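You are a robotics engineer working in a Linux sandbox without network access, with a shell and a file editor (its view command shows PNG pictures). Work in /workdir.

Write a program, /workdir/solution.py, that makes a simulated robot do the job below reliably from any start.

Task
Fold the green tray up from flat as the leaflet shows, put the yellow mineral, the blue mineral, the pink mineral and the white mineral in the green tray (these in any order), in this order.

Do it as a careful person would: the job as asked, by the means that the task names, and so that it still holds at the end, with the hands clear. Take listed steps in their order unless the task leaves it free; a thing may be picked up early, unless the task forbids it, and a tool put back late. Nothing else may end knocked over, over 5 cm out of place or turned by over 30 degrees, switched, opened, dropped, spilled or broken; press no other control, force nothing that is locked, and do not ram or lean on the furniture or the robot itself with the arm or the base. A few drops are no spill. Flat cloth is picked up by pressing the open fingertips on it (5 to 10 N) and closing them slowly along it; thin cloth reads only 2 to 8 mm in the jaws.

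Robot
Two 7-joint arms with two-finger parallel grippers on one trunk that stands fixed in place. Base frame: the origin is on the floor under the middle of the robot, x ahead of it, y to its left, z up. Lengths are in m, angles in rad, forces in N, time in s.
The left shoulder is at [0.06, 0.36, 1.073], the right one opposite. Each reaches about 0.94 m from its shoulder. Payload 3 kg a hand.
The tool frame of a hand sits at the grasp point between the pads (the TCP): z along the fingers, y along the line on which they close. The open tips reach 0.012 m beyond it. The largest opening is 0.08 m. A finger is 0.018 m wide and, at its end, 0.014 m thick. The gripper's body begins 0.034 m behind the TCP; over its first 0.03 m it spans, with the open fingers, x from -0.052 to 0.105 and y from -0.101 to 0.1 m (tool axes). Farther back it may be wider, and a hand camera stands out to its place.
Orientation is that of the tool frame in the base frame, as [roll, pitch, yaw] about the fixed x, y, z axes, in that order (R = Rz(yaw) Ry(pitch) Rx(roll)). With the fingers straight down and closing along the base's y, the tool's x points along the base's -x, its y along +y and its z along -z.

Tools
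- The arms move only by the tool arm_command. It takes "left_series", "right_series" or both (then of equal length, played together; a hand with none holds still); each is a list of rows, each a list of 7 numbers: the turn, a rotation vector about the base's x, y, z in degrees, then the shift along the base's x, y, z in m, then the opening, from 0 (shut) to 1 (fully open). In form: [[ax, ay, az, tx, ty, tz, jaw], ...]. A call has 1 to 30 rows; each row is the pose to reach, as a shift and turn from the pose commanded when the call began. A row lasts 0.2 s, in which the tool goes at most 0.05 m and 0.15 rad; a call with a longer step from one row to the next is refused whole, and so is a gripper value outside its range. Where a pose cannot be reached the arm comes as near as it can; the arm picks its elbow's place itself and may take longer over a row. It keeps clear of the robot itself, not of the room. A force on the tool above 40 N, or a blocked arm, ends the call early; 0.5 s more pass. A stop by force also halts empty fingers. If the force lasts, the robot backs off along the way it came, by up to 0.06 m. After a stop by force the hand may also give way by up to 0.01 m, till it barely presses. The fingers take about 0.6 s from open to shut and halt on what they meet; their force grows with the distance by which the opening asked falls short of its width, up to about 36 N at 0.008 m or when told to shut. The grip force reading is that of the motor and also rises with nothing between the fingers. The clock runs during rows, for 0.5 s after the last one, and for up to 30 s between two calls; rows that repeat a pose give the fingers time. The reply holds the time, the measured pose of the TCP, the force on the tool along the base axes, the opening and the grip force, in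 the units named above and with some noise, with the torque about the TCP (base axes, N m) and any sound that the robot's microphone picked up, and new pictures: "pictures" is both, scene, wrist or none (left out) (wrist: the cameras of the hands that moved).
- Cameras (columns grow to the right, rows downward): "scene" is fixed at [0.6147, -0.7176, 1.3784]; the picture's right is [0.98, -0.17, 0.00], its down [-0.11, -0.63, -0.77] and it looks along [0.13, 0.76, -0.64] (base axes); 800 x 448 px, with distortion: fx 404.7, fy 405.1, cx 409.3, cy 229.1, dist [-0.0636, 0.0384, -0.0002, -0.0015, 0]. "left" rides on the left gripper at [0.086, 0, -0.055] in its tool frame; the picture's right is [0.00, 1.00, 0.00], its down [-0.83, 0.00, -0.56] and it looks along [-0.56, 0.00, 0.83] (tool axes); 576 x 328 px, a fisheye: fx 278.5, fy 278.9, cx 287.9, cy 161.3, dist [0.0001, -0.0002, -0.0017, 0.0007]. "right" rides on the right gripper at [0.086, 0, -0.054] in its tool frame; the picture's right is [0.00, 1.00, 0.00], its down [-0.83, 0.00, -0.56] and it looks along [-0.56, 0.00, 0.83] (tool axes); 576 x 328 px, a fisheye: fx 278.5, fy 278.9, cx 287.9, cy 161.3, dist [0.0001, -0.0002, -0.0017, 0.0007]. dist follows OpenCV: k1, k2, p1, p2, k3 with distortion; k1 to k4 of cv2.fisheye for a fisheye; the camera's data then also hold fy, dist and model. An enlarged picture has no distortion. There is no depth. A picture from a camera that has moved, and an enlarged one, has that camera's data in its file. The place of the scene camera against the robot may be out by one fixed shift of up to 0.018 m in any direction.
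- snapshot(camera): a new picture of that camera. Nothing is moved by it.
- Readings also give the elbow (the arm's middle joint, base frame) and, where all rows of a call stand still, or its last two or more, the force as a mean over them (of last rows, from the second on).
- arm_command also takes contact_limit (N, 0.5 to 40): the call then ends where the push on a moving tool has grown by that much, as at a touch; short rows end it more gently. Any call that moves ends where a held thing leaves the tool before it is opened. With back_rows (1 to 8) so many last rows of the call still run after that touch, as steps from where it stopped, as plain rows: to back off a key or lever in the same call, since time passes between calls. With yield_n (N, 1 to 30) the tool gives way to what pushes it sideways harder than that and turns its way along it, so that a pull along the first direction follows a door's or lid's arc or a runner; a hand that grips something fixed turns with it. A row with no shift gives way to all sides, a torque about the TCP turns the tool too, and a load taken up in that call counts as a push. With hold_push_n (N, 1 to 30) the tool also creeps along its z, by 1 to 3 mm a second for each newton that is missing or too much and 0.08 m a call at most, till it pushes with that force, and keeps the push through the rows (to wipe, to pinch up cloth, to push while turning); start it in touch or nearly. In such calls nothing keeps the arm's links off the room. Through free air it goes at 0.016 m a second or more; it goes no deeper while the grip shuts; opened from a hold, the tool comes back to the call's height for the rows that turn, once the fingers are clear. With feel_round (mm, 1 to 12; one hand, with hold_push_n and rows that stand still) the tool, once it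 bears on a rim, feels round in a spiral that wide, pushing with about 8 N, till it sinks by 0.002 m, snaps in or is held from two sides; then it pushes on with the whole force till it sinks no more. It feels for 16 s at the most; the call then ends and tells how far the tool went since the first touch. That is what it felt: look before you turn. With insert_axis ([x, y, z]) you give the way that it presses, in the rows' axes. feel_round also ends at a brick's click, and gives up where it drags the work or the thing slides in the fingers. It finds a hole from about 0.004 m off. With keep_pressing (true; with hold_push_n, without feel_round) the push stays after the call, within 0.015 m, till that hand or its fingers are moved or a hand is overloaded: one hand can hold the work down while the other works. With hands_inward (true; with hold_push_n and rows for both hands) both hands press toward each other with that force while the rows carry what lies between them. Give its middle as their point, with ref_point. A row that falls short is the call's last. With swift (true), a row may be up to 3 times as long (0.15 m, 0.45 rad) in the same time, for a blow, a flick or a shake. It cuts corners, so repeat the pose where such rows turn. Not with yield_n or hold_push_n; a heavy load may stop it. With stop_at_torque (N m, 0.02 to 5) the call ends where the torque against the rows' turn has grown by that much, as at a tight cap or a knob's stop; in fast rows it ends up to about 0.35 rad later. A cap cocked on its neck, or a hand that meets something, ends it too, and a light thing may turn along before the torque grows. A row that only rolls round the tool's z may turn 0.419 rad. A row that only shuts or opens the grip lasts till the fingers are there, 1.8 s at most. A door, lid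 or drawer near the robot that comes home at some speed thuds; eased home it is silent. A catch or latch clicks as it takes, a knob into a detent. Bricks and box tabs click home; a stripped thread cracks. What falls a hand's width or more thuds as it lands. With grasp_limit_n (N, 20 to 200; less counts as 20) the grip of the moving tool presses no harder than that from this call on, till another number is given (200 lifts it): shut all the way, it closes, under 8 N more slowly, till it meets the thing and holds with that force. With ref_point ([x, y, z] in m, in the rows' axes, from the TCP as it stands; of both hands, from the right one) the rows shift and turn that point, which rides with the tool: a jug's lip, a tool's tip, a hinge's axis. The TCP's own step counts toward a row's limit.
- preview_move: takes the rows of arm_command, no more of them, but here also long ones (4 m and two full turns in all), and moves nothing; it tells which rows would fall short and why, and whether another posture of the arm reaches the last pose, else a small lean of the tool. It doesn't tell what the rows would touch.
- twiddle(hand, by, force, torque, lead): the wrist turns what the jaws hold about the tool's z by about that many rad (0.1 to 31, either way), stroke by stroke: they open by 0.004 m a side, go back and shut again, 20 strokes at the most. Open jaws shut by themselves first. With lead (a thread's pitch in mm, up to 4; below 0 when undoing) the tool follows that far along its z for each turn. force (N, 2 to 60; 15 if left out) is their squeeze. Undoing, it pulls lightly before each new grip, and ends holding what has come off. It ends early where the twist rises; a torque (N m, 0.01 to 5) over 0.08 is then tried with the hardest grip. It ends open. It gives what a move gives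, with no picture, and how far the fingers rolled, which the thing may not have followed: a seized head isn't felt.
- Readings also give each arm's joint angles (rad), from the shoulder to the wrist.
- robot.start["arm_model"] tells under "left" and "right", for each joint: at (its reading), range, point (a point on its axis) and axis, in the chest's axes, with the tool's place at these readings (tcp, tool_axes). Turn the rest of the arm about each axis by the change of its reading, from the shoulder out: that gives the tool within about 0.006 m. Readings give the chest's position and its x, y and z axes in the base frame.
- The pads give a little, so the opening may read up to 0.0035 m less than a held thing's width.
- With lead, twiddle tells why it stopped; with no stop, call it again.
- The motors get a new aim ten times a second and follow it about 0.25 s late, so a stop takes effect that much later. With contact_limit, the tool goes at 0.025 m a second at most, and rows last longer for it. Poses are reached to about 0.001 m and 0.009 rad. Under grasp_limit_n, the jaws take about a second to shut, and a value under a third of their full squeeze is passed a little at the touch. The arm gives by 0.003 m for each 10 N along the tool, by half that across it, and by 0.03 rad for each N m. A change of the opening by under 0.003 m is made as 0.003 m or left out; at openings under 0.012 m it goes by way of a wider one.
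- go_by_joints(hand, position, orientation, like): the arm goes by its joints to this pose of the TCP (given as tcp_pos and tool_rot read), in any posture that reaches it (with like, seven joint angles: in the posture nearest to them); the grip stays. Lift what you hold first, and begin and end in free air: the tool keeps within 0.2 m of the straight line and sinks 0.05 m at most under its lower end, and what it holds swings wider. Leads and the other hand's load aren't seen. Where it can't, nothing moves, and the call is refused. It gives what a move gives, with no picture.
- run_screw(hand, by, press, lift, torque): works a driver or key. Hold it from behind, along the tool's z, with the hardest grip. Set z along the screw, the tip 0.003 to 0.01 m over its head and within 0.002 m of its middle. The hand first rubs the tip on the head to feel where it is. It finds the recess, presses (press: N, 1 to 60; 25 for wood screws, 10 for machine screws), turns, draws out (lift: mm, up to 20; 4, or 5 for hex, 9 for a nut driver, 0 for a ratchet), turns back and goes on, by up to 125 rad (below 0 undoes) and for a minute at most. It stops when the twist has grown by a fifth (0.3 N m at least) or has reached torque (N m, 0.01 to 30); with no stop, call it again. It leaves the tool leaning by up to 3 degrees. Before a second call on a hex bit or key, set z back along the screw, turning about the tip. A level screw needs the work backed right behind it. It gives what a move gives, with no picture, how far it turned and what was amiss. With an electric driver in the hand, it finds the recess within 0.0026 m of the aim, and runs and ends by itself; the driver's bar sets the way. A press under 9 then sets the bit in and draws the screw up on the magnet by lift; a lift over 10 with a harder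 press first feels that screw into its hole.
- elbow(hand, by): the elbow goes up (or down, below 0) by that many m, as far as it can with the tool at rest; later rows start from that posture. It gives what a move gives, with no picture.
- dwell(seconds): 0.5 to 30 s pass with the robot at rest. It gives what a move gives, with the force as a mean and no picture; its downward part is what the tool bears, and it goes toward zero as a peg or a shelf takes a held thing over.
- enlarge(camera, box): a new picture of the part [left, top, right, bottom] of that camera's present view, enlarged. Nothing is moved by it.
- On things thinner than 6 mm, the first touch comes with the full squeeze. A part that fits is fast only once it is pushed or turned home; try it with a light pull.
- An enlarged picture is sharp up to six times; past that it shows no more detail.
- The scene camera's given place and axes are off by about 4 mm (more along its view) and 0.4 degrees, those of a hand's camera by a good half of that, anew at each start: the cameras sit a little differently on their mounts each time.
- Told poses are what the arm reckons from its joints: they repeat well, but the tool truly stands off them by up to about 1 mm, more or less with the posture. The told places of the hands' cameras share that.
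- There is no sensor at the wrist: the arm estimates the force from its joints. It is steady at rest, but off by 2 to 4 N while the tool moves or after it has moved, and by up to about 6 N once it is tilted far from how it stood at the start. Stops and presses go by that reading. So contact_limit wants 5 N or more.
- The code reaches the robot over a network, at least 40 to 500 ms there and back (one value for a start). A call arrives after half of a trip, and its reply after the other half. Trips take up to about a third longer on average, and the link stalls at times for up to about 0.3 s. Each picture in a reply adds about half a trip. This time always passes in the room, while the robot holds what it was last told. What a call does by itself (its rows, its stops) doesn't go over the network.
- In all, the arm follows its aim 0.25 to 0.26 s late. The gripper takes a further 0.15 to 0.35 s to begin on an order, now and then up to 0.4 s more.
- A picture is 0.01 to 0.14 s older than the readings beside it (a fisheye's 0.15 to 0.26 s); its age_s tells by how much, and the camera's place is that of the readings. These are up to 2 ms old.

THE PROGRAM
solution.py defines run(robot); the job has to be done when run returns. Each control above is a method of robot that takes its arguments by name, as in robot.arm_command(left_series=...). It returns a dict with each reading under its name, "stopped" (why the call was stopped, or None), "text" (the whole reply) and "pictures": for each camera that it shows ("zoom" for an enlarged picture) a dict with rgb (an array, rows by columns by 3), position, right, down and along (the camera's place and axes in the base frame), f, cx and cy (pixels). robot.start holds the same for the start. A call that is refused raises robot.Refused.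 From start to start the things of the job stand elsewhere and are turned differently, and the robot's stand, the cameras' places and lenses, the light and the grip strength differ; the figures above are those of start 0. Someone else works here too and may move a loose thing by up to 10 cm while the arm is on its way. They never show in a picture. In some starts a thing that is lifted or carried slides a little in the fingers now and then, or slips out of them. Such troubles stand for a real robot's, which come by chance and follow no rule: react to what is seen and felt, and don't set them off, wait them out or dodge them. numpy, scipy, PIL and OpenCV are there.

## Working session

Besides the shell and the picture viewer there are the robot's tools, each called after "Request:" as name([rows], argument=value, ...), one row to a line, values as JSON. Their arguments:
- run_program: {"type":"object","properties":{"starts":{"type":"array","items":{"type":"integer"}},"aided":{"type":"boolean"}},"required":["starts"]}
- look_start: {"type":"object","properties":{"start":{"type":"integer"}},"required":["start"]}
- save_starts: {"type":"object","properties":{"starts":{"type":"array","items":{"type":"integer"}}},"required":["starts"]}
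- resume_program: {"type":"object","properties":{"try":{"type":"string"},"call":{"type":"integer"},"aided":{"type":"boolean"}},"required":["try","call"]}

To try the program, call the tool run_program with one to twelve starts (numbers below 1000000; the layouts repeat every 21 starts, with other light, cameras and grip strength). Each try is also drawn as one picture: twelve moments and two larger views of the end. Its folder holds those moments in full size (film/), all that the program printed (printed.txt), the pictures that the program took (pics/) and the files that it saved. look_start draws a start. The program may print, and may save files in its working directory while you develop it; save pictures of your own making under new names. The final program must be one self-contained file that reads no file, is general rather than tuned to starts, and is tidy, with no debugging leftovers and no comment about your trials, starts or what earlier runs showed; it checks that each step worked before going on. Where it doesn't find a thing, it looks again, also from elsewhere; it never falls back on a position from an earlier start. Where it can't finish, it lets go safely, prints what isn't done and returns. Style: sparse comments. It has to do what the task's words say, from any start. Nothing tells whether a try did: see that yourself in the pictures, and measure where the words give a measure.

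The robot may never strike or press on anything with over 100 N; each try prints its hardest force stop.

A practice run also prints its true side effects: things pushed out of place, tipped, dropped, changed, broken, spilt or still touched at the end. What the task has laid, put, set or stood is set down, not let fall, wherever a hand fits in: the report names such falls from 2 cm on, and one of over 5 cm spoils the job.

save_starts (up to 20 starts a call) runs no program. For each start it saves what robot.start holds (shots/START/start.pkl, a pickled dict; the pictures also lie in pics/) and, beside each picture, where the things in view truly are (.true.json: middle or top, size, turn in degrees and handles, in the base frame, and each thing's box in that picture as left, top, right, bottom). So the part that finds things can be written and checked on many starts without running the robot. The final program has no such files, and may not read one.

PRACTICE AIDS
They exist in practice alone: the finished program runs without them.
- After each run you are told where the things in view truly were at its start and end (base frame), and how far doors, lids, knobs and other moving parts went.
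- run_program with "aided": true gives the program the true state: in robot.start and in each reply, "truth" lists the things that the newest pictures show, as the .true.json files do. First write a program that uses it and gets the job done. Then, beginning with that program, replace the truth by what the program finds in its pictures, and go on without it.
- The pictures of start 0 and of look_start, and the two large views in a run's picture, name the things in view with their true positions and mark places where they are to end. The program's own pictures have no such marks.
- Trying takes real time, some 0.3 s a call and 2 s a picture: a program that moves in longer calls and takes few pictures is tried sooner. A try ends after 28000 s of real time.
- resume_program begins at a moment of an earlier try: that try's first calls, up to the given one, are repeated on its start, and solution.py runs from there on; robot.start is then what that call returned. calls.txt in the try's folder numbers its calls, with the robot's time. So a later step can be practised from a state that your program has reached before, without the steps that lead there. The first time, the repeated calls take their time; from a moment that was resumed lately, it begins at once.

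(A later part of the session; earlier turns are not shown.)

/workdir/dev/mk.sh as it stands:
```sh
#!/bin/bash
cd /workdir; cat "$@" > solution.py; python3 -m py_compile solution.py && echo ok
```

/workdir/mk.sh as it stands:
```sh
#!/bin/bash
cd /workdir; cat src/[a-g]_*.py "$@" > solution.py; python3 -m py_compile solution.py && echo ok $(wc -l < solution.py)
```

```bash
cd /workdir && cat src/d_arms.py && cat src/g_job.py
```

```text
# ---------------------------------------------------------------- the arms

# Joint angles while the hands look down on the table.
ELBOW_OUT = {1: [-0.95, 0.66, 1.5, 1.89, -0.58, 1.39, 0.75], -1: [-1.09, 0.39, 1.43, 1.97, -0.34, 1.29, 0.48]}


@dataclass(frozen=True)
class Pose:
    """Where a TCP is, the tool's axes, and the gap between the jaws."""
    place: np.ndarray
    axes: np.ndarray
    gap: float

    def shifted(self, shift):
        return replace(self, place=self.place + shift)

    def raised(self, height):
        return self.shifted((0, 0, height))

    def backed(self, distance):
        return self.shifted(-distance * self.axes[:, 2])

    def opened(self, gap):
        return replace(self, gap=gap)

    def turn_to(self, other):
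        return Rotation.from_matrix(other.axes @ self.axes.T).as_rotvec()

    def toward(self, other, share):
        return Pose(self.place + share * (other.place - self.place),
                    Rotation.from_rotvec(share * self.turn_to(other)).as_matrix() @ self.axes,
                    self.gap + share * (other.gap - self.gap))

    def row_to(self, other):
        row = [*np.degrees(self.turn_to(other)), *(other.place - self.place), np.clip(other.gap / OPENING, 0, 1)]
        return [float(number) for number in row]


def leaning(azimuth, lean=0):
    """Tool axes with the fingers down and tilted toward an azimuth, the camera trailing."""
    return rot("z", azimuth) @ rot("y", -lean) @ DOWN


def hand_at(frame, point, axes, gap, part=(0, 0, TIP)):
    """The pose that brings a part of the hand to a point of the frame."""
    axes = rot("z", frame.yaw) @ axes
    return Pose(frame.point(point) - axes @ part, axes, gap)


def camera_at(eye, azimuth, pitch):
    axes = leaning(azimuth, 90 - CAMERA_TILT - pitch)
    return Pose(np.asarray(eye) - axes @ CAMERA_AT, axes, OPENING)


def camera_on(point, azimuth, distance):
    return camera_at(point + distance * np.array([*heading(azimuth) * -heading(64)[0], heading(64)[1]]), azimuth, 64)


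class Arms:
    """Moves both hands through poses, and remembers what each was last told."""

    def __init__(self, robot):
        self.robot, self.reading, self.clicks = robot, robot.start, 0
        self.aim = {side: self.pose(side) for side in SIDES}
        self.shoulder = {side: np.add(robot.start["arm_model"][HAND[side]]["point"][0], robot.start["chest position"])
                         for side in SIDES}

    def pose(self, side):
        axes = Rotation.from_euler("xyz", self.reading[f"{HAND[side]}_tool_rot"]).as_matrix()
        return Pose(np.array(self.reading[f"{HAND[side]}_tcp_pos"]), axes, self.gap(side))

    def gap(self, side):
        return self.reading[f"{HAND[side]}_finger_gap"]

    def push(self, side):
        """How hard the hand presses downward."""
        return self.reading[f"{HAND[side]}_wrist_force"][2]

    def stretch(self, side, points):
        """The level distance from the shoulder."""
        return np.linalg.norm((points - self.shoulder[side])[..., :2], axis=-1)

    def drawn_in(self, side, pose, stretch):
        """The pose, brought toward the shoulder if it lies farther out than stretch."""
        excess = max(1 - stretch / self.stretch(side, pose.place), 0)
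        return pose.shifted((self.shoulder[side] - pose.place) * (excess, excess, 0))

    def wait(self, seconds):
        self.reading = self.robot.dwell(seconds=seconds)
        self.clicks += self.heard_clicks()

    def heard_clicks(self):
        return sum(line.count("click") for line in self.reading["text"].splitlines() if line.startswith("heard"))

    def rows(self, routes, step, turn):
        """The routes cut into rows, as many for one hand as for the other."""
        last = {side: self.aim[side] for side in routes}
        for poses in zip(*routes.values()):
            goal = dict(zip(routes, poses))
            count = max(max(np.linalg.norm(goal[side].place - last[side].place) / step,
                            np.linalg.norm(last[side].turn_to(goal[side])) / turn) for side in routes)
            count = max(1, int(np.ceil(count - 1e-6)))
            for row in range(1, count + 1):
                yield {side: last[side].toward(goal[side], row / count) for side in routes}
            last = goal

    def move(self, routes, step=0.04, turn=0.14, pictures="none", **options):
        """Follow a list of poses with each hand given; True if a contact_limit ended the move."""
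        rows = list(self.rows(routes, step, turn))
        while rows:
            part, rows = rows[:30], rows[30:]
            series = {f"{HAND[side]}_series": [self.aim[side].row_to(row[side]) for row in part] for side in routes}
            self.reading = self.robot.arm_command(**series, pictures="none" if rows else pictures, **options)
            self.clicks += self.heard_clicks()
            self.aim.update(part[-1])
            stopped = self.reading["stopped"]
            if stopped or "out of reach" in self.reading["text"]:
                self.settle(routes)
                if not stopped:
                    raise Setback("a pose was out of reach")
                if "left the tool" in stopped:
                    raise LostHold("what the hand held got away")
                if "contact_limit" not in options:
                    raise Setback("a hand met something")
                return True
        return False

    def travel(self, routes, **options):
        """A move that ends at rest in free air, where the readings put the aims right."""
        self.move({side: poses + poses[-1:] for side, poses in routes.items()}, **options)
        self.settle(routes)

    def look_from(self, routes):
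        """Take pictures at the ends of the routes, or as near to them as the hands get."""
        try:
            self.travel(routes, pictures="wrist")
        except Setback:
            self.travel({side: [self.aim[side]] for side in routes}, pictures="wrist")

    def reach(self, side, pose):
        """The last stretch to a pose near the work, given up at a touch."""
        if self.move({side: [pose]}, step=0.005, contact_limit=8):
            raise Setback("a finger came down on something")

    def settle(self, sides):
        for side in sides:
            self.aim[side] = self.pose(side).opened(self.aim[side].gap)

    def step_aside(self, side):
        self.travel({side: [self.aim[side].shifted((0, 0.14 * side, 0))]})

    def spread_elbows(self):
        """With the elbows out, the forearms leave each other room."""
        for side in SIDES:
            hand, high = HAND[side], self.pose(side).place[2] > self.shoulder[side][2] - 0.1
            if high and abs(np.subtract(self.reading[f"{hand}_joint angles"], ELBOW_OUT[side])).max() > 0.25:
                with suppress(self.robot.Refused):
                    self.reading = self.robot.go_by_joints(hand=hand, position=self.reading[f"{hand}_tcp_pos"],
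                                                           orientation=self.reading[f"{hand}_tool_rot"],
                                                           like=ELBOW_OUT[side])
                self.settle([side])

    def grip(self, side, gap):
        """Set the jaws where the hand stands; the gap that they reach."""
        self.move({side: [self.aim[side].opened(gap)] * 3})
        return self.gap(side)

    def picture(self, side):
        return self.reading["pictures"][HAND[side]]


# ---------------------------------------------------------------- the job

# Boxes in the tray frame (u from, u to, half of v) that card and hands need to themselves.
BLANK_ROOM = ((-0.112, 0.112, 0.147), (-0.064, 0.064, 0.196))
WALL_ROOM = ((0, 0.23, 0.12),)
END_ROOM = ((-0.12, 0.12, 0.21), (-0.05, 0.05, 0.34))

# Shifts of both cameras, for further looks.
VANTAGES = ((0, 0), (0.12, 0), (0.1, 0.1), (-0.08, -0.08))

RAISING = {FRONT: "raise the front wall", BACK: "raise the back wall"}


def distance_to(points, frame, boxes):
    u, v, _ = np.moveaxis(frame.local(points), -1, 0)
    return np.min([np.hypot(np.maximum(np.maximum(low - u, u - high), 0), np.maximum(abs(v) - half, 0))
                   for low, high, half in boxes], axis=0)


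class Job:
    """Looks, does the first thing that is not yet done, and looks again."""

    def __init__(self, robot):
        self.arms = Arms(robot)
        self.mounts = dict.fromkeys(SIDES, np.zeros(6))
        self.table = self.tray = None
        self.minerals = {}
        self.clicks, self.attempts, self.setbacks = Counter(), Counter(), 0

    # Looking

    def view(self, side):
        return View(self.arms.picture(side), self.mounts[side])

    def survey(self, vantage):
        """Both hands go up and look down on the table."""
        arms, (ahead, apart) = self.arms, vantage
        routes = {}
        for side in SIDES:
            eye = (0.51 + ahead, -0.03 + side * (0.21 + apart), arms.shoulder[side][2] + 0.05)
            end = camera_at(eye, 0, 65)
            routes[side] = [arms.aim[side].raised(np.clip(end.place[2] - 0.15 - arms.aim[side].place[2], 0, 0.1)), end]
        arms.look_from(routes)
        views = {side: self.view(side) for side in SIDES}
        if not any(vantage):
            arms.spread_elbows()
        return views

    def inspect_ends(self, tray):
        """Ears and end walls show best from above the ends."""
        self.arms.look_from({side: [camera_on(tray.point((0, 0.08 * side, 0)), -90 * side, 0.33)] for side in SIDES})
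        return [self.view(side) for side in SIDES]

    def look(self, expected):
        """Find the tray and all four minerals, from other vantages too if need be."""
        close = self.inspect_ends(expected) if is_near(expected, self.bench_station(), 0.04, 20) else []
        every, tray, minerals = list(close), None, {}
        for vantage in VANTAGES:
            views = list(self.survey(vantage).values())
            every += views
            minerals = {**find_minerals(views + close, self.table), **minerals}
            if vantage == VANTAGES[-1]:
                minerals = {**find_minerals(every, self.table, glimpse=True), **minerals}
            tray = tray or fit_tray(views + close, expected, minerals.values(), ANY_TURN if any(vantage) else SOME_TURN)
            if tray and len(minerals) == len(COLOURS):
                if close and is_near(tray, expected, 0.02, 10):
                    tray = fit_tray(close, replace(tray, folds=expected.folds), minerals.values(), (0,)) or tray
                self.tray, self.minerals = tray, minerals
                return
        lost = [f"the {colour} mineral" for colour in COLOURS if colour not in minerals] + ["the tray"] * (not tray)
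        raise GiveUp(f"cannot find {' or '.join(lost)}")

    def feel_height(self, blank):
        """The table's height, from a touch on the blank."""
        pose = standing(blank, -0.02, 0, 0, 0, 0.056)
        self.arms.travel({-1: [pose.raised(HOVER)]})
        self.arms.travel({-1: [pose.raised(0.02)]}, step=0.012)
        if not self.arms.move({-1: [pose.raised(-0.025)]}, step=0.002, contact_limit=6):
            raise Setback("the blank is not where it was seen")
        height = self.arms.pose(-1).place[2] - TIP - CARD
        self.arms.move({-1: [pose.raised(0.05)]}, step=0.02)
        return height

    def get_bearings(self, vantage):
        """Measure the table, and each camera against the blank."""
        rough = find_blank(list(self.survey(vantage).values()))
        if rough is None:
            raise Setback("the blank is not to be seen")
        rough = replace(rough, origin=np.array([*rough.origin[:2], self.feel_height(rough)]))
        views = self.survey(np.minimum(vantage, 0))
        blank = fit_tray(list(views.values()), rough)
        if blank is None or not is_near(blank, rough, 0.02, 10):
            raise Setback("the blank has moved")
        pictures = {side: [views[side].picture] for side in SIDES}
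        for side in SIDES:
            self.arms.travel({-side: [camera_at(views[-side].eye - (0, 0.14 * side, 0), 0, 65)]})
            for azimuth, distance in ((-80 * side, 0.33), (20 * side, 0.27)):
                pose = self.arms.drawn_in(side, camera_on(blank.origin, azimuth, distance), 0.74)
                self.arms.look_from({side: [pose]})
                pictures[side].append(self.arms.picture(side))
        self.mounts = calibrate(pictures, blank)
        self.table = find_table({side: View(pictures[side][0], self.mounts[side]) for side in SIDES}, blank.origin)
        return blank

    # Where the work is done

    def station(self, depth, offset, yaw):
        middle = np.clip((self.table.left + self.table.right) / 2, -0.06, 0.06)
        return Frame(np.array([self.table.front + depth, middle + offset, self.table.top]), yaw)

    def edge_station(self):
        """Here a corner of the front wall overhangs the table, and the arms are side by side across the blank."""
        return self.station(0.066, 0.026, -50)

    def bench_station(self):
        return self.station(0.1, 0, 0)

    def wall_stands(self, side):
        """A wall may lean a little once it has been raised again and again, or the tray is at the bench."""
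        settled = self.attempts[RAISING[side]] >= 3 or is_near(self.tray, self.bench_station(), 0.1, 25)
        return self.tray.wall(side) > (65 if settled else 76)

    def walls_stand(self):
        return all(map(self.wall_stands, RAISING)) or max(self.tray.end(end)[0] for end in SIDES) > 20

    def room(self, points):
        """How far points are from all that the rest of the folding will sweep."""
        tray, edge, bench = self.tray, self.edge_station(), self.bench_station()
        legs, stages = [(tray, bench)], [(bench, END_ROOM)]
        if not self.walls_stand():
            legs, stages = [(tray, edge), (edge, bench)], [(edge, WALL_ROOM), *stages]
        stages += [(between(*leg, share), BLANK_ROOM) for leg in legs for share in np.linspace(0, 1, 8)]
        return np.min([distance_to(points, frame, boxes) for frame, boxes in stages], axis=0)

    # Minerals

    def hand_for(self, place):
        return min(SIDES, key=lambda side: self.arms.stretch(side, place))

    def others(self, colour):
        return np.array([place for other, place in self.minerals.items() if other != colour])

    def in_tray(self, colour):
        u, v, _ = self.tray.local(self.minerals[colour])
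        return abs(u) < HALF_U - 0.01 and abs(v) < HALF_V - 0.015

    def stretch(self, colour):
        return min(self.arms.stretch(side, self.minerals[colour]) for side in SIDES)

    def take_aim(self, colour):
        """Look at a mineral from just above it; the hand, its base, and the best way to turn the jaws."""
        place = self.minerals[colour]
        side = self.hand_for(place)
        self.arms.step_aside(-side)
        for _ in range(3):
            above = gripping(self.arms, side, place, (0, 20, -20)[self.setbacks % 3]).opened(OPENING).raised(0.085)
            self.arms.travel({side: [above.raised(0.04), above]}, pictures="wrist")
            seen = find_minerals([self.view(side)], self.table).get(colour, place)
            shift = np.linalg.norm(seen - place)
            if not 0.03 < shift < 0.13:
                break
            place = seen
        base = fit_base(self.view(side), colour, seen if shift < 0.13 else place)
        if base is None:
            raise Setback("it is not where it was seen")
        return side, base, self.jaw_azimuth(colour, side, base)

    def jaw_azimuth(self, colour, side, base):
        """Square to the base if there is room for the fingers; far out, the hand must keep clear of the leaflet."""
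        def cost(azimuth):
            fingers = Frame(base.origin, azimuth).point([(0, 0.043, 0), (0, -0.043, 0)])
            free = np.linalg.norm(fingers[:, None] - self.others(colour), axis=2).min() - 0.02
            free = min(free, distance_to(fingers, self.tray, ((-0.065, 0.065, 0.097),)).min())
            far = base.origin[0] > self.table.front + 0.24
            return (3000 * max(0.022 - free, 0) + abs(wrap(azimuth - base.yaw, 90))
                    + 0.05 * abs(azimuth) + 2 * far * max(abs(azimuth) - 25, 0))

        return min(np.arange(-90, 91, 2.0), key=cost)

    def park(self, colour):
        """Stand a mineral on bare table, in easy reach and out of the way."""
        side, base, azimuth = self.take_aim(colour)
        table = self.table
        grid = Grid((table.front, table.right), (table.front + 0.29, table.left), table.top, 0.005)
        apart = np.linalg.norm(grid.points[:, :, None] - self.others(colour), axis=3).min(axis=2)
        score = np.minimum(np.minimum(self.room(grid.points) - 0.03, apart - 0.06), 0.025)
        score -= 0.02 * np.linalg.norm(grid.points - base.origin, axis=2)
        handy = (self.arms.stretch(side, grid.points) < EASY_REACH - 0.015) & (grid.points[..., 1] * side > -0.1)
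        score[~(handy & table.holds(grid.points, 0.04))] = -1
        best = np.unravel_index(score.argmax(), score.shape)
        if score[best] < -0.01:
            raise GiveUp(f"there is no free place for the {colour} mineral")
        way = np.linspace(base.origin, grid.points[best], 20)
        clear = np.linalg.norm(way[:, None] - self.others(colour), axis=2).min() > 0.07 and self.tray.folds.max() < 12
        move_mineral(self.arms, side, base, azimuth, Frame(way[-1], 0), 0.018 if clear else CARRY_HEIGHT)
        return self.tray

    def stow(self, colour):
        """Stand a mineral on a free place in the tray."""
        side, base, azimuth = self.take_aim(colour)
        tray = self.tray
        places = [np.array([u, side * v, CARD]) for u, v in PLACES]
        apart = [np.linalg.norm((tray.point(place) - self.others(colour))[:, :2], axis=1).min() for place in places]
        place = places[int(np.argmax(np.minimum(apart, 0.035)))]
        move_mineral(self.arms, side, base, azimuth, Frame(tray.point(place), tray.yaw - 90 * side * (place[1] != 0)))
        return tray

    # Folding

    def close_end(self, end, method):
        before = self.arms.clicks
        try:
            return method(self.arms, self.tray, end)
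        finally:
            self.clicks[end] += self.arms.clicks - before

    def is_closed(self, end):
        outer, rim, inner = self.tray.end(end)
        return outer > 78 and outer + rim + inner > 250

    def folding_step(self):
        """The next step of the leaflet, as what is to be done and how; None once the tray stands."""
        arms, tray = self.arms, self.tray
        if not self.walls_stand():
            edge, creased = self.edge_station(), tray.wall(BACK) >= 18
            if tray.wall(FRONT) < 18 and not is_near(tray, edge, *((0.018, 8) if creased else (0.008, 4))):
                return "slide the blank to the table's edge", lambda: drag(arms, tray, edge)
            if not creased and tray.wall(FRONT) < 45:
                return "crease the back wall", lambda: crease_back_wall(arms, tray)
            side = BACK if self.wall_stands(FRONT) else FRONT
            return RAISING[side], lambda: raise_wall(arms, tray, side)
        open_ends = [end for end in SIDES if not self.is_closed(end)]
        if open_ends and not is_near(tray, self.bench_station(), 0.03, 8):
            return "set the tray square on the table", lambda: carry(arms, tray, self.bench_station())
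        for end in open_ends:
            sides = [side for side in (FRONT, BACK) if tray.ear(side, end) < 65]
            if sides and tray.end(end)[0] < 10:
                return f"fold the {HAND[end]} ears in", lambda: fold_ears(arms, tray, end, sides)
        for end in SIDES:
            if tray.end(end)[0] < 22:
                return f"crease the {HAND[end]} end", lambda: crease_end(arms, tray, end)
            if end in open_ends:
                return f"roll the {HAND[end]} end in", lambda: self.close_end(end, roll_end)
            pressing = f"press the {HAND[end]} end home"
            if self.clicks[end] < TABS and self.attempts[pressing] < 2:
                return pressing, lambda: self.close_end(end, press_end)
        return None

    def next_step(self):
        folding = self.folding_step()
        in_reach = [colour for colour in COLOURS if self.stretch(colour) < FULL_REACH]
        far = [colour for colour in in_reach if self.stretch(colour) > EASY_REACH + 0.005]
        in_the_way = [colour for colour in in_reach if folding and self.room(self.minerals[colour]) < 0.025]
        if far or in_the_way:
            colour = (far or in_the_way)[0]
            return f"move the {colour} mineral aside", lambda: self.park(colour)
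        if folding:
            return folding
        for colour in in_reach:
            if not self.in_tray(colour):
                return f"put the {colour} mineral in the tray", lambda: self.stow(colour)
        return None

    def left_to_do(self):
        folding = ["fold the tray"] if self.tray is None or self.folding_step() else []
        return folding + [f"put the {colour} mineral in" for colour in COLOURS if folding or not self.in_tray(colour)]

    def let_go(self):
        """Draw the fingers out the way they point. Wide jaws go last and open no further: they hold the card down."""
        arms = self.arms
        arms.wait(1)
        for side in sorted(SIDES, key=lambda side: arms.aim[side].gap):
            pose = arms.pose(side)
            if pose.place[2] < arms.shoulder[side][2] - 0.15:
                if arms.aim[side].gap == 0 and pose.gap > 0.025:
                    with suppress(Setback):
                        arms.move({side: [arms.aim[side].raised(-0.08)]}, step=0.005, contact_limit=7)
                if arms.aim[side].gap < 0.05:
                    with suppress(Setback):
                        arms.grip(side, min(pose.gap + 0.015, OPENING))
                with suppress(Setback):
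                    arms.move({side: [arms.aim[side].backed(0.06)]}, step=0.012)

    def begin(self):
        for vantage in VANTAGES:
            try:
                return self.look(self.get_bearings(vantage))
            except Setback as trouble:
                print(f"While getting its bearings: {trouble}.")
                self.let_go()
        raise GiveUp("cannot find the blank on the table")

    def work(self):
        self.begin()
        while step := self.next_step():
            name, action = step
            self.attempts[name] += 1
            if self.attempts[name] > (12 if name.startswith("slide") or "mineral" in name else 5):
                raise GiveUp(f"cannot {name}")
            try:
                expected = action()
            except Setback as trouble:
                print(f"Trying to {name}: {trouble}.")
                expected, self.setbacks = self.tray, self.setbacks + 1
                self.let_go()
            self.look(expected)
        if self.left_to_do():
            raise GiveUp("a mineral is out of reach")


def run(robot):
    job = Job(robot)
    try:
        job.work()
        print("The tray is folded and holds all four minerals.")
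    except (GiveUp, Setback, robot.Refused) as reason:
        with suppress(robot.Refused):
            job.let_go()
        print(f"Stopped: {reason}. Not done: {', '.join(job.left_to_do())}.")
```

```bash
cd /workdir && ls runs | tail -20 && cat src/z_debug.py && cat tmp/probe.py && cat tmp/zz.py; sed -n 160,245p runs/081_start315005/calls.txt; cat runs/081_start315005/printed.txt
```

```text
077_start105013
077_start105014
077_start105015
077_start105018
077_start210011
078_start105013
079_start105013
080_start210011
081_start315000
081_start315001
081_start315002
081_start315003
081_start315005
081_start315007
081_start315008
081_start315011
081_start315013
081_start315016
081_start315019
081_start315020


# ---- development logging (not part of the final program)
import pickle, time as _time, traceback
_LAST = {}; _AIMS = []; _LOG = open('log.txt', 'w'); _TR = {}; _POSES = []; _STEP = ['start']; _LOOKS = []; _JOINTS = []
_FOLD = ['front wall', 'back wall', 'left front ear', 'left back ear', 'right front ear', 'right back ear', 'left outer wall', 'left wall top', 'left inner wall', 'right outer wall', 'right wall top', 'right inner wall']
def _log(*a): print(*a, file=_LOG); _LOG.flush()
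def _upd(r):
    if r.get('truth'):
        for k in _FOLD: _TR.pop(k, None)
    for t in r.get('truth') or []: _TR[t['name'].replace('green tray', '').strip() or 'tray'] = t
    _LAST.update(_TR)
def _folds(): return ' '.join('%3.0f' % _TR[n]['now'] if n in _TR else '  -' for n in _FOLD)
class _Robot:
    def __init__(s, r): s.r = r; s.start = r.start; s.Refused = r.Refused; s.n = _RESUME['call'] if _RESUME else 0; _upd(r.start)
    def patch(s):
        s.start = dict(s.start); s.start.setdefault('arm_model', {HAND[k]: {'point': [[0.06, 0.36 * k, 0]]} for k in SIDES}); return s
    def __getattr__(s, name):
        def call(**k):
            r = getattr(s.r, name)(**k); _upd(r); s.n += 1
            if 'time' in r and 'left_tcp_pos' in r:
                _JOINTS.append((s.n, r['left_joint angles'], r['right_joint angles'], r['left_elbow'], r['right_elbow']))
                o = '    #%d t=%.0f %s' % (s.n, r['time'], name[:5])
                for h in ('left', 'right'):
                    if h + '_series' in k: o += ' %s%d z=%.1f F=%.0f,%.0f,%.0f g=%.1f' % (h[0].upper(), len(k[h + '_series']), r[h + '_tcp_pos'][2] * 1e3 - 752, *r[h + '_wrist_force'], r[h + '_finger_gap'] * 1e3)
                    elif np.linalg.norm(r[h + '_wrist_force']) > 6: o += ' (%s %.0f)' % (h[0].upper(), np.linalg.norm(r[h + '_wrist_force']))
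                x = [l for l in r['text'].split('\n') if not l.startswith(('time', 'left_', 'right_', 'chest', 'left joints', 'right joints', 'picture', 'stops so far'))]
                t = _TR.get('tray')
                _log(o, '|', _folds() if t else '', '@%.3f,%.3f,%.0f t%s' % (*t['centre'][:2], t['yaw'] + 90, t['tilt']) if t else '', ' / '.join(x).replace('hand out of reach, approached as far as the arm can', 'REACH').replace('the force on the tool ', '')[:120])
            return r
        return call
_rows = Arms.rows
def _rows2(s, *a):
    for row in _rows(s, *a):
        j = _JOB[0]
        if j.tray is not None: _POSES.append((_STEP[0], j.tray.origin, j.tray.yaw, {k: (p.place, p.axes, p.gap) for k, p in row.items()}))
        yield row
Arms.rows = _rows2
_view = Job.view
def _view2(s, side):
    v = _view(s, side); s.__dict__.setdefault('views', []).append(v); return v
Job.view = _view2
_look = Job.look
def _look2(s, expected):
    t0 = _time.process_time(); s.views = []
    try: _look(s, expected)
    finally: _LOOKS.append(dict(step=_STEP[0], call=s.arms.robot.n, expected=(expected.origin, expected.yaw, expected.folds), truth=dict(_TR), last=dict(_LAST), sums=[int(v.picture['rgb'].sum()) for v in s.views], mounts=s.mounts, clicks=dict(s.clicks), table=tuple(s.table.__dict__.values())))
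    T = s.tray; t = _TR.get('tray')
    o = 'LOOK views=%d cpu=%.1f %.4f,%.4f,%.1f est %s' % (len(s.views), _time.process_time() - t0, *T.origin[:2], T.yaw, ' '.join('%3.0f' % a for a in T.folds))
    if t:
        o += '\n     err %.1f,%.1f,%.1f true %s' % (*((T.origin - t['centre'])[:2] * 1e3), wrap(T.yaw - t['yaw'] - 90, 180), _folds())
        o += '  ' + ' '.join('%s(%.3f,%.3f|%.0f t%s)' % (c[0], *s.minerals[c][:2], np.linalg.norm((s.minerals[c] - _TR[c + ' mineral']['centre'])[:2]) * 1e3, _TR[c + ' mineral']['tilt']) for c in COLOURS if c + ' mineral' in _TR)
    else: o += '  ' + ' '.join('%s(%.3f,%.3f)' % (c[0], *s.minerals[c][:2]) for c in COLOURS)
    _log(o)
Job.look = _look2
_next = Job.next_step
def _next2(s):
    if _STEP[0] == 'start': _log('TABLE', s.table, {k: np.round(v * [1e3, 1e3, 1e3, 1, 1, 1], 2).tolist() for k, v in s.mounts.items()})
    r = _next(s); _STEP[0] = r[0] if r else 'done'; _log('STEP', _STEP[0], 'after call', s.arms.robot.n, dict(s.clicks))
    if r and any(r[0].startswith(x) for x in _STOP): raise GiveUp('debug stop')
    return r
Job.next_step = _next2
_aim = Job.take_aim
def _aim2(s, colour):
    side, base, az = _aim(s, colour); m = _TR.get(colour + ' mineral')
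    _log('AIM', colour, side, np.round(base.origin, 4), base.yaw, az, *([np.round((base.origin - m['centre'])[:2] * 1e3, 1), wrap(base.yaw - m['yaw'], 90)] if m else []))
    _AIMS.append(dict(colour=colour, side=side, sum=int(s.arms.picture(side)['rgb'].sum()), mount=s.mounts[side], truth=m, base=(base.origin, base.yaw), table=tuple(s.table.__dict__.values())))
    return side, base, az
Job.take_aim = _aim2
_JOB = [None]; _init = Job.__init__
def _init2(s, robot): _init(s, robot); _JOB[0] = s
Job.__init__ = _init2
_STOP = []
_run = run
def run(robot):
    try: _run(_Robot(robot).patch())
    except Exception: _log(traceback.format_exc()); raise
    finally: pickle.dump((_POSES, _LOOKS, _JOINTS, _AIMS), open('dump.pkl', 'wb'))

_RESUME = None
_begin = Job.begin
def _begin2(s):
    if not _RESUME: return _begin(s)
    s.mounts = {k: np.array(v) for k, v in _RESUME['mounts'].items()}; s.table = Table(*_RESUME['table']); _STEP[0] = 'resumed'
    s.clicks.update(_RESUME.get('clicks', {}))
    o, y, f = _RESUME['expected']; s.look(Tray(np.array(o), y, np.array(f)))
Job.begin = _begin2

def show(robot, tag):
    r = robot.snapshot(camera="scene")
    T = {t['name'].replace('green tray', '').strip() or 'tray': t for t in r.get('truth') or []}
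    t = T.get('tray')
    print(tag, t and (t['centre'], t['yaw'], t['tilt']), {k: round(v['now']) for k, v in T.items() if k.startswith('right') and 'now' in v})

def run(robot):
    robot.start.setdefault("arm_model", {"left": {"point": [[0.06,0.36,0]]}, "right": {"point": [[0.06,-0.36,0]]}})
    arms = Arms(robot)
    r = arms.reading
    for h in ("left", "right"): print(h, r[h+"_tcp_pos"], r[h+"_tool_rot"], r[h+"_wrist_force"], r[h+"_finger_gap"], r[h+"_finger_force"])
    show(robot, "start")
    robot.snapshot(camera="right"); robot.snapshot(camera="left")
    arms.wait(1)
    for side in SIDES:
        pose = arms.pose(side)
        with suppress(Setback):
            arms.grip(side, min(pose.gap + 0.015, OPENING))
        show(robot, f"opened {side}")
        with suppress(Setback):
            arms.move({side: [arms.aim[side].backed(0.06)]}, step=0.012)
        show(robot, f"backed {side}")
_work = Job.work
def _work2(s):
    s.arms.aim[1] = s.arms.aim[1].opened(0.008); s.arms.aim[-1] = s.arms.aim[-1].opened(0.056)
    s.let_go()
    _work(s)
Job.work = _work2
_STOP = ['fold the right']
_RESUME = dict(call=130, mounts={1: [0]*6, -1: [0]*6}, table=[0.7403, 0.516, -0.464, 0.378], clicks={},
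               expected=([0.578, -0.013, 0.7403], -49, [0, 23] + [0.]*10))
160 517.3 s arm_command
161 518.9 s arm_command
162 521.1 s arm_command
163 525.0 s arm_command
164 526.8 s go_by_joints
165 533.6 s arm_command
166 535.0 s arm_command
167 538.0 s arm_command
168 539.6 s arm_command
169 543.2 s arm_command
170 547.1 s arm_command
171 548.7 s arm_command
172 550.3 s arm_command
173 552.2 s arm_command
174 553.6 s arm_command
175 554.8 s arm_command
176 556.3 s arm_command
177 559.3 s arm_command
178 561.1 s arm_command
179 562.7 s arm_command
180 564.4 s arm_command
181 566.2 s arm_command
182 567.6 s arm_command
183 569.0 s arm_command
184 570.9 s arm_command
185 572.5 s arm_command
186 574.1 s arm_command
187 575.7 s arm_command
188 577.1 s arm_command
189 578.9 s dwell
190 580.7 s arm_command
191 582.5 s arm_command
192 584.4 s arm_command
193 588.3 s arm_command
194 592.2 s arm_command
195 593.9 s go_by_joints
196 599.2 s arm_command
197 603.3 s arm_command
198 604.9 s arm_command
199 606.9 s arm_command
200 608.6 s arm_command
201 611.1 s arm_command
202 612.6 s arm_command
203 614.4 s arm_command
204 616.0 s arm_command
205 619.4 s arm_command
206 623.3 s arm_command
207 630.7 s arm_command
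208 632.2 s arm_command
209 635.2 s arm_command
210 636.8 s arm_command
211 640.4 s arm_command
212 642.2 s arm_command
213 643.9 s arm_command
214 645.6 s arm_command
215 648.5 s arm_command
216 650.3 s arm_command
217 652.4 s arm_command
218 654.5 s arm_command
219 656.0 s arm_command
220 657.8 s dwell
221 659.6 s arm_command
222 661.4 s arm_command
223 663.2 s arm_command
224 666.6 s arm_command
225 670.5 s arm_command
226 672.2 s go_by_joints
227 680.2 s arm_command
228 681.6 s arm_command
229 684.6 s arm_command
230 686.2 s arm_command
231 689.9 s arm_command
232 691.9 s arm_command
233 693.1 s arm_command
234 694.4 s arm_command
235 697.2 s arm_command
236 699.2 s arm_command
237 700.8 s arm_command
238 702.4 s arm_command
239 703.7 s arm_command
240 705.5 s dwell
241 707.1 s arm_command
242 708.9 s arm_command
243 710.7 s arm_command
244 714.2 s arm_command
245 718.1 s arm_command
Trying to roll the left end in: a hand met something.
Trying to roll the left end in: a hand met something.
Trying to roll the left end in: a hand met something.
Trying to roll the left end in: a hand met something.
Trying to roll the left end in: a hand met something.
Stopped: cannot roll the left end in. Not done: fold the tray, put the yellow mineral in, put the blue mineral in, put the pink mineral in, put the white mineral in.
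```

```bash
cd /workdir && cat > tmp/probe.py <<'EOF'

def show(robot, tag):
    r = robot.snapshot(camera="scene")
    T = {t['name'].replace('green tray', '').strip() or 'tray': t for t in r.get('truth') or []}
    t = T.get('tray')
    print(tag, t and (t['centre'], t['yaw'], t['tilt']), {k: round(v['now']) for k, v in T.items() if 'now' in v})

def run(robot):
    r = robot.start
    print(r["text"])
    show(robot, "start")
    robot.snapshot(camera="right"); robot.snapshot(camera="left")
    robot.enlarge(camera="scene", box=[300, 130, 500, 242])
EOF
sh mk.sh tmp/probe.py; ls runs/081_start315005 runs/081_start315005/pics | head -100
```

```text
ok 1315
runs/081_start315005:
calls.txt
film
film.png
pics
printed.txt
solution.py

runs/081_start315005/pics:
000_left.json
000_left.png
000_right.json
000_right.png
000_scene.json
000_scene.png
001_left.json
001_left.png
001_right.json
001_right.png
011_left.json
011_left.png
011_right.json
011_right.png
014_left.json
014_left.png
015_left.json
015_left.png
018_right.json
018_right.png
020_right.json
020_right.png
021_left.json
021_left.png
021_right.json
021_right.png
024_left.json
024_left.png
038_left.json
038_left.png
038_right.json
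038_right.png
041_left.json
041_left.png
054_left.json
054_left.png
054_right.json
054_right.png
057_right.json
057_right.png
070_left.json
070_left.png
070_right.json
070_right.png
079_left.json
079_left.png
079_right.json
079_right.png
088_left.json
088_left.png
088_right.json
088_right.png
103_left.json
103_left.png
103_right.json
103_right.png
120_left.json
120_left.png
120_right.json
120_right.png
137_left.json
137_left.png
137_right.json
137_right.png
148_left.json
148_left.png
148_right.json
148_right.png
149_left.json
149_left.png
149_right.json
149_right.png
168_left.json
168_left.png
168_right.json
168_right.png
169_left.json
169_left.png
169_right.json
169_right.png
188_left.json
188_left.png
188_right.json
188_right.png
189_left.json
189_left.png
189_right.json
189_right.png
203_left.json
203_left.png
203_right.json
```

Request:
resume_program(try="081_start315005", call=188, aided=true)

```text
start 315005: the program ran to its end; ended at 579 s after 4 calls; force stops 1, the hardest at 40 N; side effects: sp tray left side is still touched; sp tray left inner is still touched; picture: runs/082_start315005/film.png
truly, at the start (base frame, m): green tray middle [0.734, -0.029, 0.741], turned -101.0 degrees; yellow mineral middle [0.587, 0.151, 0.758], turned -57.0 degrees; green tray inside top [0.738, -0.03, 0.743], turned -101.0 degrees; blue mineral middle [0.892, 0.123, 0.759], turned -85.0 degrees; pink mineral middle [0.6, -0.26, 0.759], turned -123.0 degrees; white mineral middle [0.747, -0.314, 0.759], turned -39.0 degrees; green tray left front ear middle [0.674, 0.102, 0.741], turned to 0.0 degrees (shut 90.0, open 0.0); green tray left inner wall middle [0.768, 0.139, 0.741], turned to 0.0 degrees (shut 90.0, open 0.0); green tray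 left wall top middle [0.762, 0.113, 0.741], turned to 0.0 degrees (shut 90.0, open 0.0); green tray right front ear middle [0.629, -0.127, 0.741], turned to 0.0 degrees (shut 90.0, open 0.0); green tray left outer wall middle [0.757, 0.086, 0.741], turned to 0.0 degrees (shut 90.0, open 0.0); green tray right inner wall middle [0.7, -0.197, 0.741], turned to 0.0 degrees (shut 90.0, open 0.0); green tray right wall top middle [0.706, -0.171, 0.741], turned to 0.0 degrees (shut 90.0, open 0.0); green tray front wall middle [0.65, -0.012, 0.741], turned to 0.0 degrees (shut 90.0, open 0.0); green tray right outer wall middle [0.711, -0.144, 0.741], turned to 0.0 degrees (shut 90.0, open 0.0); green tray left back ear middle [0.84, 0.069, 0.741], turned to 0.0 degrees (shut 90.0, open 0.0)
truly, at the end (base frame, m): green tray middle [0.615, -0.042, 0.741], turned -91.0 degrees; yellow mineral middle [0.719, 0.258, 0.758], turned -89.0 degrees; green tray inside top [0.619, -0.042, 0.743], turned -91.0 degrees; blue mineral middle [0.8, 0.22, 0.759], turned -89.0 degrees; pink mineral middle [0.719, -0.391, 0.759], turned -90.0 degrees; white mineral middle [0.747, -0.314, 0.759], turned -39.0 degrees; green tray left outer wall middle [0.616, 0.052, 0.766], turned to 89.2 degrees (shut 90.0, open 0.0); green tray left inner wall middle [0.616, 0.043, 0.768], turned to 101.6 degrees (shut 90.0, open 0.0); green tray left wall top middle [0.616, 0.049, 0.791], turned to 71.6 degrees (shut 90.0, open 0.0); green tray left front ear middle [0.579, 0.049, 0.767], turned to 89.4 degrees (shut 90.0, open 0.0); green tray left back ear middle [0.652, 0.048, 0.766], turned to 89.5 degrees (shut 90.0, open 0.0); green tray front wall middle [0.551, -0.041, 0.766], turned to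 85.0 degrees (shut 90.0, open 0.0); green tray back wall middle [0.678, -0.043, 0.766], turned to 86.0 degrees (shut 90.0, open 0.0); green tray right back ear middle [0.65, -0.133, 0.766], turned to 87.7 degrees (shut 90.0, open 0.0); green tray right front ear middle [0.577, -0.131, 0.767], turned to 89.9 degrees (shut 90.0, open 0.0); green tray right wall top middle [0.613, -0.187, 0.742], turned to 0.0 degrees (shut 90.0, open 0.0)
truly, parts that move: green tray left front ear turns from 90 (shut) to 0 (open) degrees: 0 at the start, -18.9 to 154 on the way, 89.4 at the end; green tray left inner wall turns from 90 (shut) to 0 (open) degrees: 0 at the start, 0 to 110.2 on the way, 101.6 at the end; green tray left wall top turns from 90 (shut) to 0 (open) degrees: 0 at the start, 0 to 98.7 on the way, 71.6 at the end; green tray right front ear turns from 90 (shut) to 0 (open) degrees: 0 at the start, -18.9 to 152.4 on the way, 89.9 at the end; green tray left outer wall turns from 90 (shut) to 0 (open) degrees: 0 at the start, 0 to 91.2 on the way, 89.2 at the end; green tray right inner wall turns from 90 (shut) to 0 (open) degrees: 0 at the start, 0 to 0 on the way, -0 at the end; green tray right wall top turns from 90 (shut) to 0 (open) degrees: 0 at the start, 0 to 0 on the way, 0 at the end; green tray front wall turns from 90 (shut) to 0 (open) degrees: 0 at the start, -0.3 to 142.7 on the way, 85 at the end
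time: 577.1
left_tcp_pos: [0.6151, 0.0458, 0.7586]
left_tool_rot: [-3.129, 0.009, 3.128]
left_wrist_force: [-0.4, 0.1, 1.1]
left_mean force: [-3.3, 2.81, 19.42]
left_ft_torque: [-0.12, 0.0, -0.01]
left_finger_gap: 0.0142
left_finger_force: 5.2
left_joint angles: [-0.183, 0.974, 0.752, 1.778, -0.927, 0.771, 1.04]
left_elbow: [0.3611, 0.359, 1.201]
right_tcp_pos: [0.6141, -0.1906, 0.8856]
right_tool_rot: [-3.14, 0.004, -1.578]
right_wrist_force: [-0.1, -0.4, -0.9]
right_mean force: [0.11, -0.2, -1.54]
right_ft_torque: [-0.02, -0.03, -0.09]
right_finger_gap: 0.069
right_finger_force: 0.0
right_joint angles: [-0.801, 0.819, 1.185, 2.046, -0.951, 0.977, -0.667]
right_elbow: [0.2899, -0.488, 1.266]
left joints allow a turn about the tool's z of: [4.712, -2.094]
chest position: [0.0001, -0.0, 1.073]
chest axes: [[1.0, 0.0, -0.0001], [0.0, 1.0, 0.0], [0.0001, 0.0, 1.0]]
stops so far: 1, the hardest at 40 N
stopped in row 3 (left hand): the force on the tool passed its limit at 40 N (the readings are from after the stop); the commanded pose is now the measured one
start ([0.615, -0.042, 0.741], -91.0, 0) {'left outer wall': 89, 'left inner wall': 102, 'left wall top': 72, 'left front ear': 89, 'left back ear': 90, 'front wall': 85, 'back wall': 86, 'right back ear': 88, 'right front ear': 90, 'right wall top': 0}
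```

```bash
cd /workdir && ls runs/082_start315005/pics; echo "_STOP=['put the']" > tmp/zz.py; sh mk.sh src/z_debug.py tmp/zz.py
```

```text
233_scene.json
233_scene.png
234_right.json
234_right.png
235_left.json
235_left.png
236_zoom.json
236_zoom.png
ok 1390
```

Request:
run_program(starts=[315005,315003,315007], aided=true)

```text
start 315005: the program ran to its end; ended at 776 s after 268 calls; force stops 1, the hardest at 40 N; side effects: none; picture: runs/083_start315005/film.png
truly, at the start (base frame, m): green tray middle [0.734, -0.029, 0.741], turned -101.0 degrees; yellow mineral middle [0.587, 0.151, 0.758], turned -57.0 degrees; green tray inside top [0.738, -0.03, 0.743], turned -101.0 degrees; blue mineral middle [0.892, 0.123, 0.759], turned -85.0 degrees; pink mineral middle [0.6, -0.26, 0.759], turned -123.0 degrees; white mineral middle [0.747, -0.314, 0.759], turned -39.0 degrees; green tray left front ear middle [0.674, 0.102, 0.741], turned to 0.0 degrees (shut 90.0, open 0.0); green tray left inner wall middle [0.768, 0.139, 0.741], turned to 0.0 degrees (shut 90.0, open 0.0); green tray left wall top middle [0.762, 0.113, 0.741], turned to 0.0 degrees (shut 90.0, open 0.0); green tray right front ear middle [0.629, -0.127, 0.741], turned to 0.0 degrees (shut 90.0, open 0.0); green tray left outer wall middle [0.757, 0.086, 0.741], turned to 0.0 degrees (shut 90.0, open 0.0); green tray right inner wall middle [0.7, -0.197, 0.741], turned to 0.0 degrees (shut 90.0, open 0.0); green tray right wall top middle [0.706, -0.171, 0.741], turned to 0.0 degrees (shut 90.0, open 0.0); green tray front wall middle [0.65, -0.012, 0.741], turned to 0.0 degrees (shut 90.0, open 0.0); green tray right outer wall middle [0.711, -0.144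, 0.741], turned to 0.0 degrees (shut 90.0, open 0.0); green tray left back ear middle [0.84, 0.069, 0.741], turned to 0.0 degrees (shut 90.0, open 0.0)
truly, at the end (base frame, m): green tray middle [0.62, -0.04, 0.741], turned -90.0 degrees; yellow mineral middle [0.718, 0.245, 0.758], turned -90.0 degrees; green tray inside top [0.624, -0.04, 0.743], turned -90.0 degrees; blue mineral middle [0.804, 0.215, 0.759], turned -89.0 degrees; pink mineral middle [0.718, -0.39, 0.759], turned -89.0 degrees; white mineral middle [0.747, -0.314, 0.759], turned -39.0 degrees; green tray right wall top middle [0.621, -0.131, 0.79], turned to 89.4 degrees (shut 90.0, open 0.0); green tray left wall top middle [0.62, 0.05, 0.79], turned to 90.0 degrees (shut 90.0, open 0.0); green tray right outer wall middle [0.621, -0.134, 0.766], turned to 89.4 degrees (shut 90.0, open 0.0); green tray right inner wall middle [0.621, -0.127, 0.766], turned to 89.8 degrees (shut 90.0, open 0.0); green tray left outer wall middle [0.62, 0.053, 0.766], turned to 89.4 degrees (shut 90.0, open 0.0); green tray left inner wall middle [0.62, 0.046, 0.766], turned to 89.1 degrees (shut 90.0, open 0.0); green tray front wall middle [0.559, -0.041, 0.766], turned to 89.4 degrees (shut 90.0, open 0.0); green tray back wall middle [0.682, -0.04, 0.766], turned to 89.4 degrees (shut 90.0, open 0.0)
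truly, parts that move: green tray left front ear turns from 90 (shut) to 0 (open) degrees: 0 at the start, -18.3 to 150.3 on the way, 89.5 at the end; green tray left inner wall turns from 90 (shut) to 0 (open) degrees: 0 at the start, 0 to 107.5 on the way, 89.1 at the end; green tray left wall top turns from 90 (shut) to 0 (open) degrees: 0 at the start, 0 to 98.8 on the way, 90 at the end; green tray right front ear turns from 90 (shut) to 0 (open) degrees: 0 at the start, -18.3 to 153.9 on the way, 89.5 at the end; green tray left outer wall turns from 90 (shut) to 0 (open) degrees: 0 at the start, 0 to 91 on the way, 89.4 at the end; green tray right inner wall turns from 90 (shut) to 0 (open) degrees: 0 at the start, 0 to 99.3 on the way, 89.8 at the end; green tray right wall top turns from 90 (shut) to 0 (open) degrees: 0 at the start, 0 to 98.8 on the way, 89.4 at the end; green tray front wall turns from 90 (shut) to 0 (open) degrees: 0 at the start, -0.3 to 142.5 on the way, 89.4 at the end
Trying to move the pink mineral aside: the jaws have not got its base.
Trying to raise the front wall: a hand met something.
Stopped: debug stop. Not done: put the yellow mineral in, put the blue mineral in, put the pink mineral in, put the white mineral in.

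start 315003: the program ran to its end; ended at 770 s after 298 calls; force stops 1, the hardest at 40 N; side effects: none; picture: runs/083_start315003/film.png
truly, at the start (base frame, m): green tray middle [0.693, -0.069, 0.741], turned -76.0 degrees; yellow mineral middle [0.687, 0.261, 0.758], turned -109.0 degrees; green tray inside top [0.697, -0.068, 0.743], turned -76.0 degrees; blue mineral middle [0.802, 0.24, 0.759], turned -131.0 degrees; pink mineral middle [0.594, -0.311, 0.759], turned -77.0 degrees; white mineral middle [0.756, -0.285, 0.759], turned -97.0 degrees; green tray right front ear middle [0.638, -0.202, 0.741], turned to 0.0 degrees (shut 90.0, open 0.0); green tray front wall middle [0.609, -0.089, 0.741], turned to 0.0 degrees (shut 90.0, open 0.0); green tray right outer wall middle [0.72, -0.183, 0.741], turned to 0.0 degrees (shut 90.0, open 0.0); green tray right wall top middle [0.727, -0.21, 0.741], turned to 0.0 degrees (shut 90.0, open 0.0); green tray right inner wall middle [0.733, -0.236, 0.741], turned to 0.0 degrees (shut 90.0, open 0.0); green tray left inner wall middle [0.652, 0.098, 0.741], turned to 0.0 degrees (shut 90.0, open 0.0); green tray left wall top middle [0.659, 0.072, 0.741], turned to 0.0 degrees (shut 90.0, open 0.0); green tray left front ear middle [0.583, 0.025, 0.741], turned to 0.0 degrees (shut 90.0, open 0.0); green tray left outer wall middle [0.665, 0.046, 0.741], turned to 0.0 degrees (shut 90.0, open 0.0); green tray right back ear middle [0.802, -0.162, 0.741], turned to 0.0 degrees (shut 90.0, open 0.0)
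truly, at the end (base frame, m): green tray middle [0.616, -0.04, 0.741], turned -89.0 degrees; yellow mineral middle [0.72, 0.268, 0.758], turned -91.0 degrees; green tray inside top [0.62, -0.04, 0.743], turned -89.0 degrees; blue mineral middle [0.802, 0.24, 0.759], turned -131.0 degrees; pink mineral middle [0.719, -0.356, 0.759], turned -89.0 degrees; white mineral middle [0.79, -0.307, 0.759], turned -90.0 degrees; green tray right wall top middle [0.617, -0.13, 0.79], turned to 89.9 degrees (shut 90.0, open 0.0); green tray left wall top middle [0.615, 0.05, 0.79], turned to 89.4 degrees (shut 90.0, open 0.0); green tray right outer wall middle [0.617, -0.134, 0.766], turned to 89.4 degrees (shut 90.0, open 0.0); green tray right inner wall middle [0.617, -0.127, 0.766], turned to 89.2 degrees (shut 90.0, open 0.0); green tray left outer wall middle [0.615, 0.053, 0.766], turned to 89.4 degrees (shut 90.0, open 0.0); green tray right back ear middle [0.652, -0.13, 0.765], turned to 89.5 degrees (shut 90.0, open 0.0); green tray left inner wall middle [0.615, 0.046, 0.766], turned to 89.7 degrees (shut 90.0, open 0.0); green tray front wall middle [0.554, -0.041, 0.766], turned to 89.4 degrees (shut 90.0, open 0.0); green tray back wall middle [0.678, -0.039, 0.766], turned to 89.4 degrees (shut 90.0, open 0.0)
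truly, parts that move: green tray right front ear turns from 90 (shut) to 0 (open) degrees: 0 at the start, -15 to 156.4 on the way, 89.5 at the end; green tray front wall turns from 90 (shut) to 0 (open) degrees: 0 at the start, -0.3 to 141.6 on the way, 89.4 at the end; green tray right outer wall turns from 90 (shut) to 0 (open) degrees: 0 at the start, 0 to 90.6 on the way, 89.4 at the end; green tray right wall top turns from 90 (shut) to 0 (open) degrees: 0 at the start, 0 to 99 on the way, 89.9 at the end; green tray right inner wall turns from 90 (shut) to 0 (open) degrees: 0 at the start, 0 to 105.4 on the way, 89.2 at the end; green tray left inner wall turns from 90 (shut) to 0 (open) degrees: 0 at the start, 0 to 103.5 on the way, 89.7 at the end; green tray left wall top turns from 90 (shut) to 0 (open) degrees: 0 at the start, 0 to 99.2 on the way, 89.4 at the end; green tray left front ear turns from 90 (shut) to 0 (open) degrees: 0 at the start, -15 to 154.1 on the way, 89.5 at the end
Trying to roll the right end in: a hand met something.
Stopped: debug stop. Not done: put the yellow mineral in, put the blue mineral in, put the pink mineral in, put the white mineral in.

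start 315007: the program ran to its end; ended at 716 s after 249 calls; force stops 0; side effects: none; picture: runs/083_start315007/film.png
truly, at the start (base frame, m): green tray middle [0.72, -0.08, 0.741], turned -92.0 degrees; yellow mineral middle [0.63, 0.228, 0.758], turned -90.0 degrees; green tray inside top [0.724, -0.08, 0.743], turned -92.0 degrees; blue mineral middle [0.769, 0.227, 0.759], turned -110.0 degrees; pink mineral middle [0.606, -0.298, 0.759], turned -61.0 degrees; white mineral middle [0.748, -0.334, 0.759], turned -39.0 degrees; green tray left inner wall middle [0.726, 0.092, 0.741], turned to 0.0 degrees (shut 90.0, open 0.0); green tray left front ear middle [0.639, 0.039, 0.741], turned to 0.0 degrees (shut 90.0, open 0.0); green tray left wall top middle [0.725, 0.065, 0.741], turned to 0.0 degrees (shut 90.0, open 0.0); green tray right front ear middle [0.632, -0.194, 0.741], turned to 0.0 degrees (shut 90.0, open 0.0); green tray left outer wall middle [0.724, 0.037, 0.741], turned to 0.0 degrees (shut 90.0, open 0.0); green tray front wall middle [0.634, -0.077, 0.741], turned to 0.0 degrees (shut 90.0, open 0.0); green tray right wall top middle [0.715, -0.225, 0.741], turned to 0.0 degrees (shut 90.0, open 0.0); green tray right outer wall middle [0.716, -0.198, 0.741], turned to 0.0 degrees (shut 90.0, open 0.0); green tray right inner wall middle [0.714, -0.252, 0.741], turned to 0.0 degrees (shut 90.0, open 0.0); green tray left back ear middle [0.808, 0.034, 0.741], turned to 0.0 degrees (shut 90.0, open 0.0)
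truly, at the end (base frame, m): green tray middle [0.619, -0.042, 0.741], turned -89.0 degrees; yellow mineral middle [0.719, 0.3, 0.758], turned -89.0 degrees; green tray inside top [0.623, -0.041, 0.743], turned -89.0 degrees; blue mineral middle [0.769, 0.227, 0.759], turned -110.0 degrees; pink mineral middle [0.71, -0.415, 0.759], turned -90.0 degrees; white mineral middle [0.748, -0.334, 0.759], turned -39.0 degrees; green tray right wall top middle [0.62, -0.132, 0.79], turned to 89.5 degrees (shut 90.0, open 0.0); green tray left wall top middle [0.618, 0.049, 0.79], turned to 88.1 degrees (shut 90.0, open 0.0); green tray right outer wall middle [0.62, -0.135, 0.766], turned to 89.4 degrees (shut 90.0, open 0.0); green tray right inner wall middle [0.62, -0.128, 0.766], turned to 89.6 degrees (shut 90.0, open 0.0); green tray left outer wall middle [0.618, 0.052, 0.766], turned to 89.4 degrees (shut 90.0, open 0.0); green tray left inner wall middle [0.618, 0.045, 0.766], turned to 91.1 degrees (shut 90.0, open 0.0); green tray left back ear middle [0.653, 0.049, 0.765], turned to 89.5 degrees (shut 90.0, open 0.0); green tray front wall middle [0.557, -0.042, 0.766], turned to 89.4 degrees (shut 90.0, open 0.0); green tray back wall middle [0.68, -0.041, 0.766], turned to 89.4 degrees (shut 90.0, open 0.0)
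truly, parts that move: green tray left inner wall turns from 90 (shut) to 0 (open) degrees: 0 at the start, 0 to 110.1 on the way, 91.1 at the end; green tray left front ear turns from 90 (shut) to 0 (open) degrees: 0 at the start, -20.5 to 152.5 on the way, 89.5 at the end; green tray left wall top turns from 90 (shut) to 0 (open) degrees: 0 at the start, 0 to 99.1 on the way, 88.1 at the end; green tray right front ear turns from 90 (shut) to 0 (open) degrees: 0 at the start, -20.5 to 153.7 on the way, 89.5 at the end; green tray left outer wall turns from 90 (shut) to 0 (open) degrees: 0 at the start, 0 to 91.1 on the way, 89.4 at the end; green tray front wall turns from 90 (shut) to 0 (open) degrees: 0 at the start, -0.3 to 143.3 on the way, 89.4 at the end; green tray right wall top turns from 90 (shut) to 0 (open) degrees: 0 at the start, 0 to 99.3 on the way, 89.5 at the end; green tray right outer wall turns from 90 (shut) to 0 (open) degrees: 0 at the start, 0 to 90.6 on the way, 89.4 at the end
Stopped: debug stop. Not done: put the yellow mineral in, put the blue mineral in, put the pink mineral in, put the white mineral in.
```

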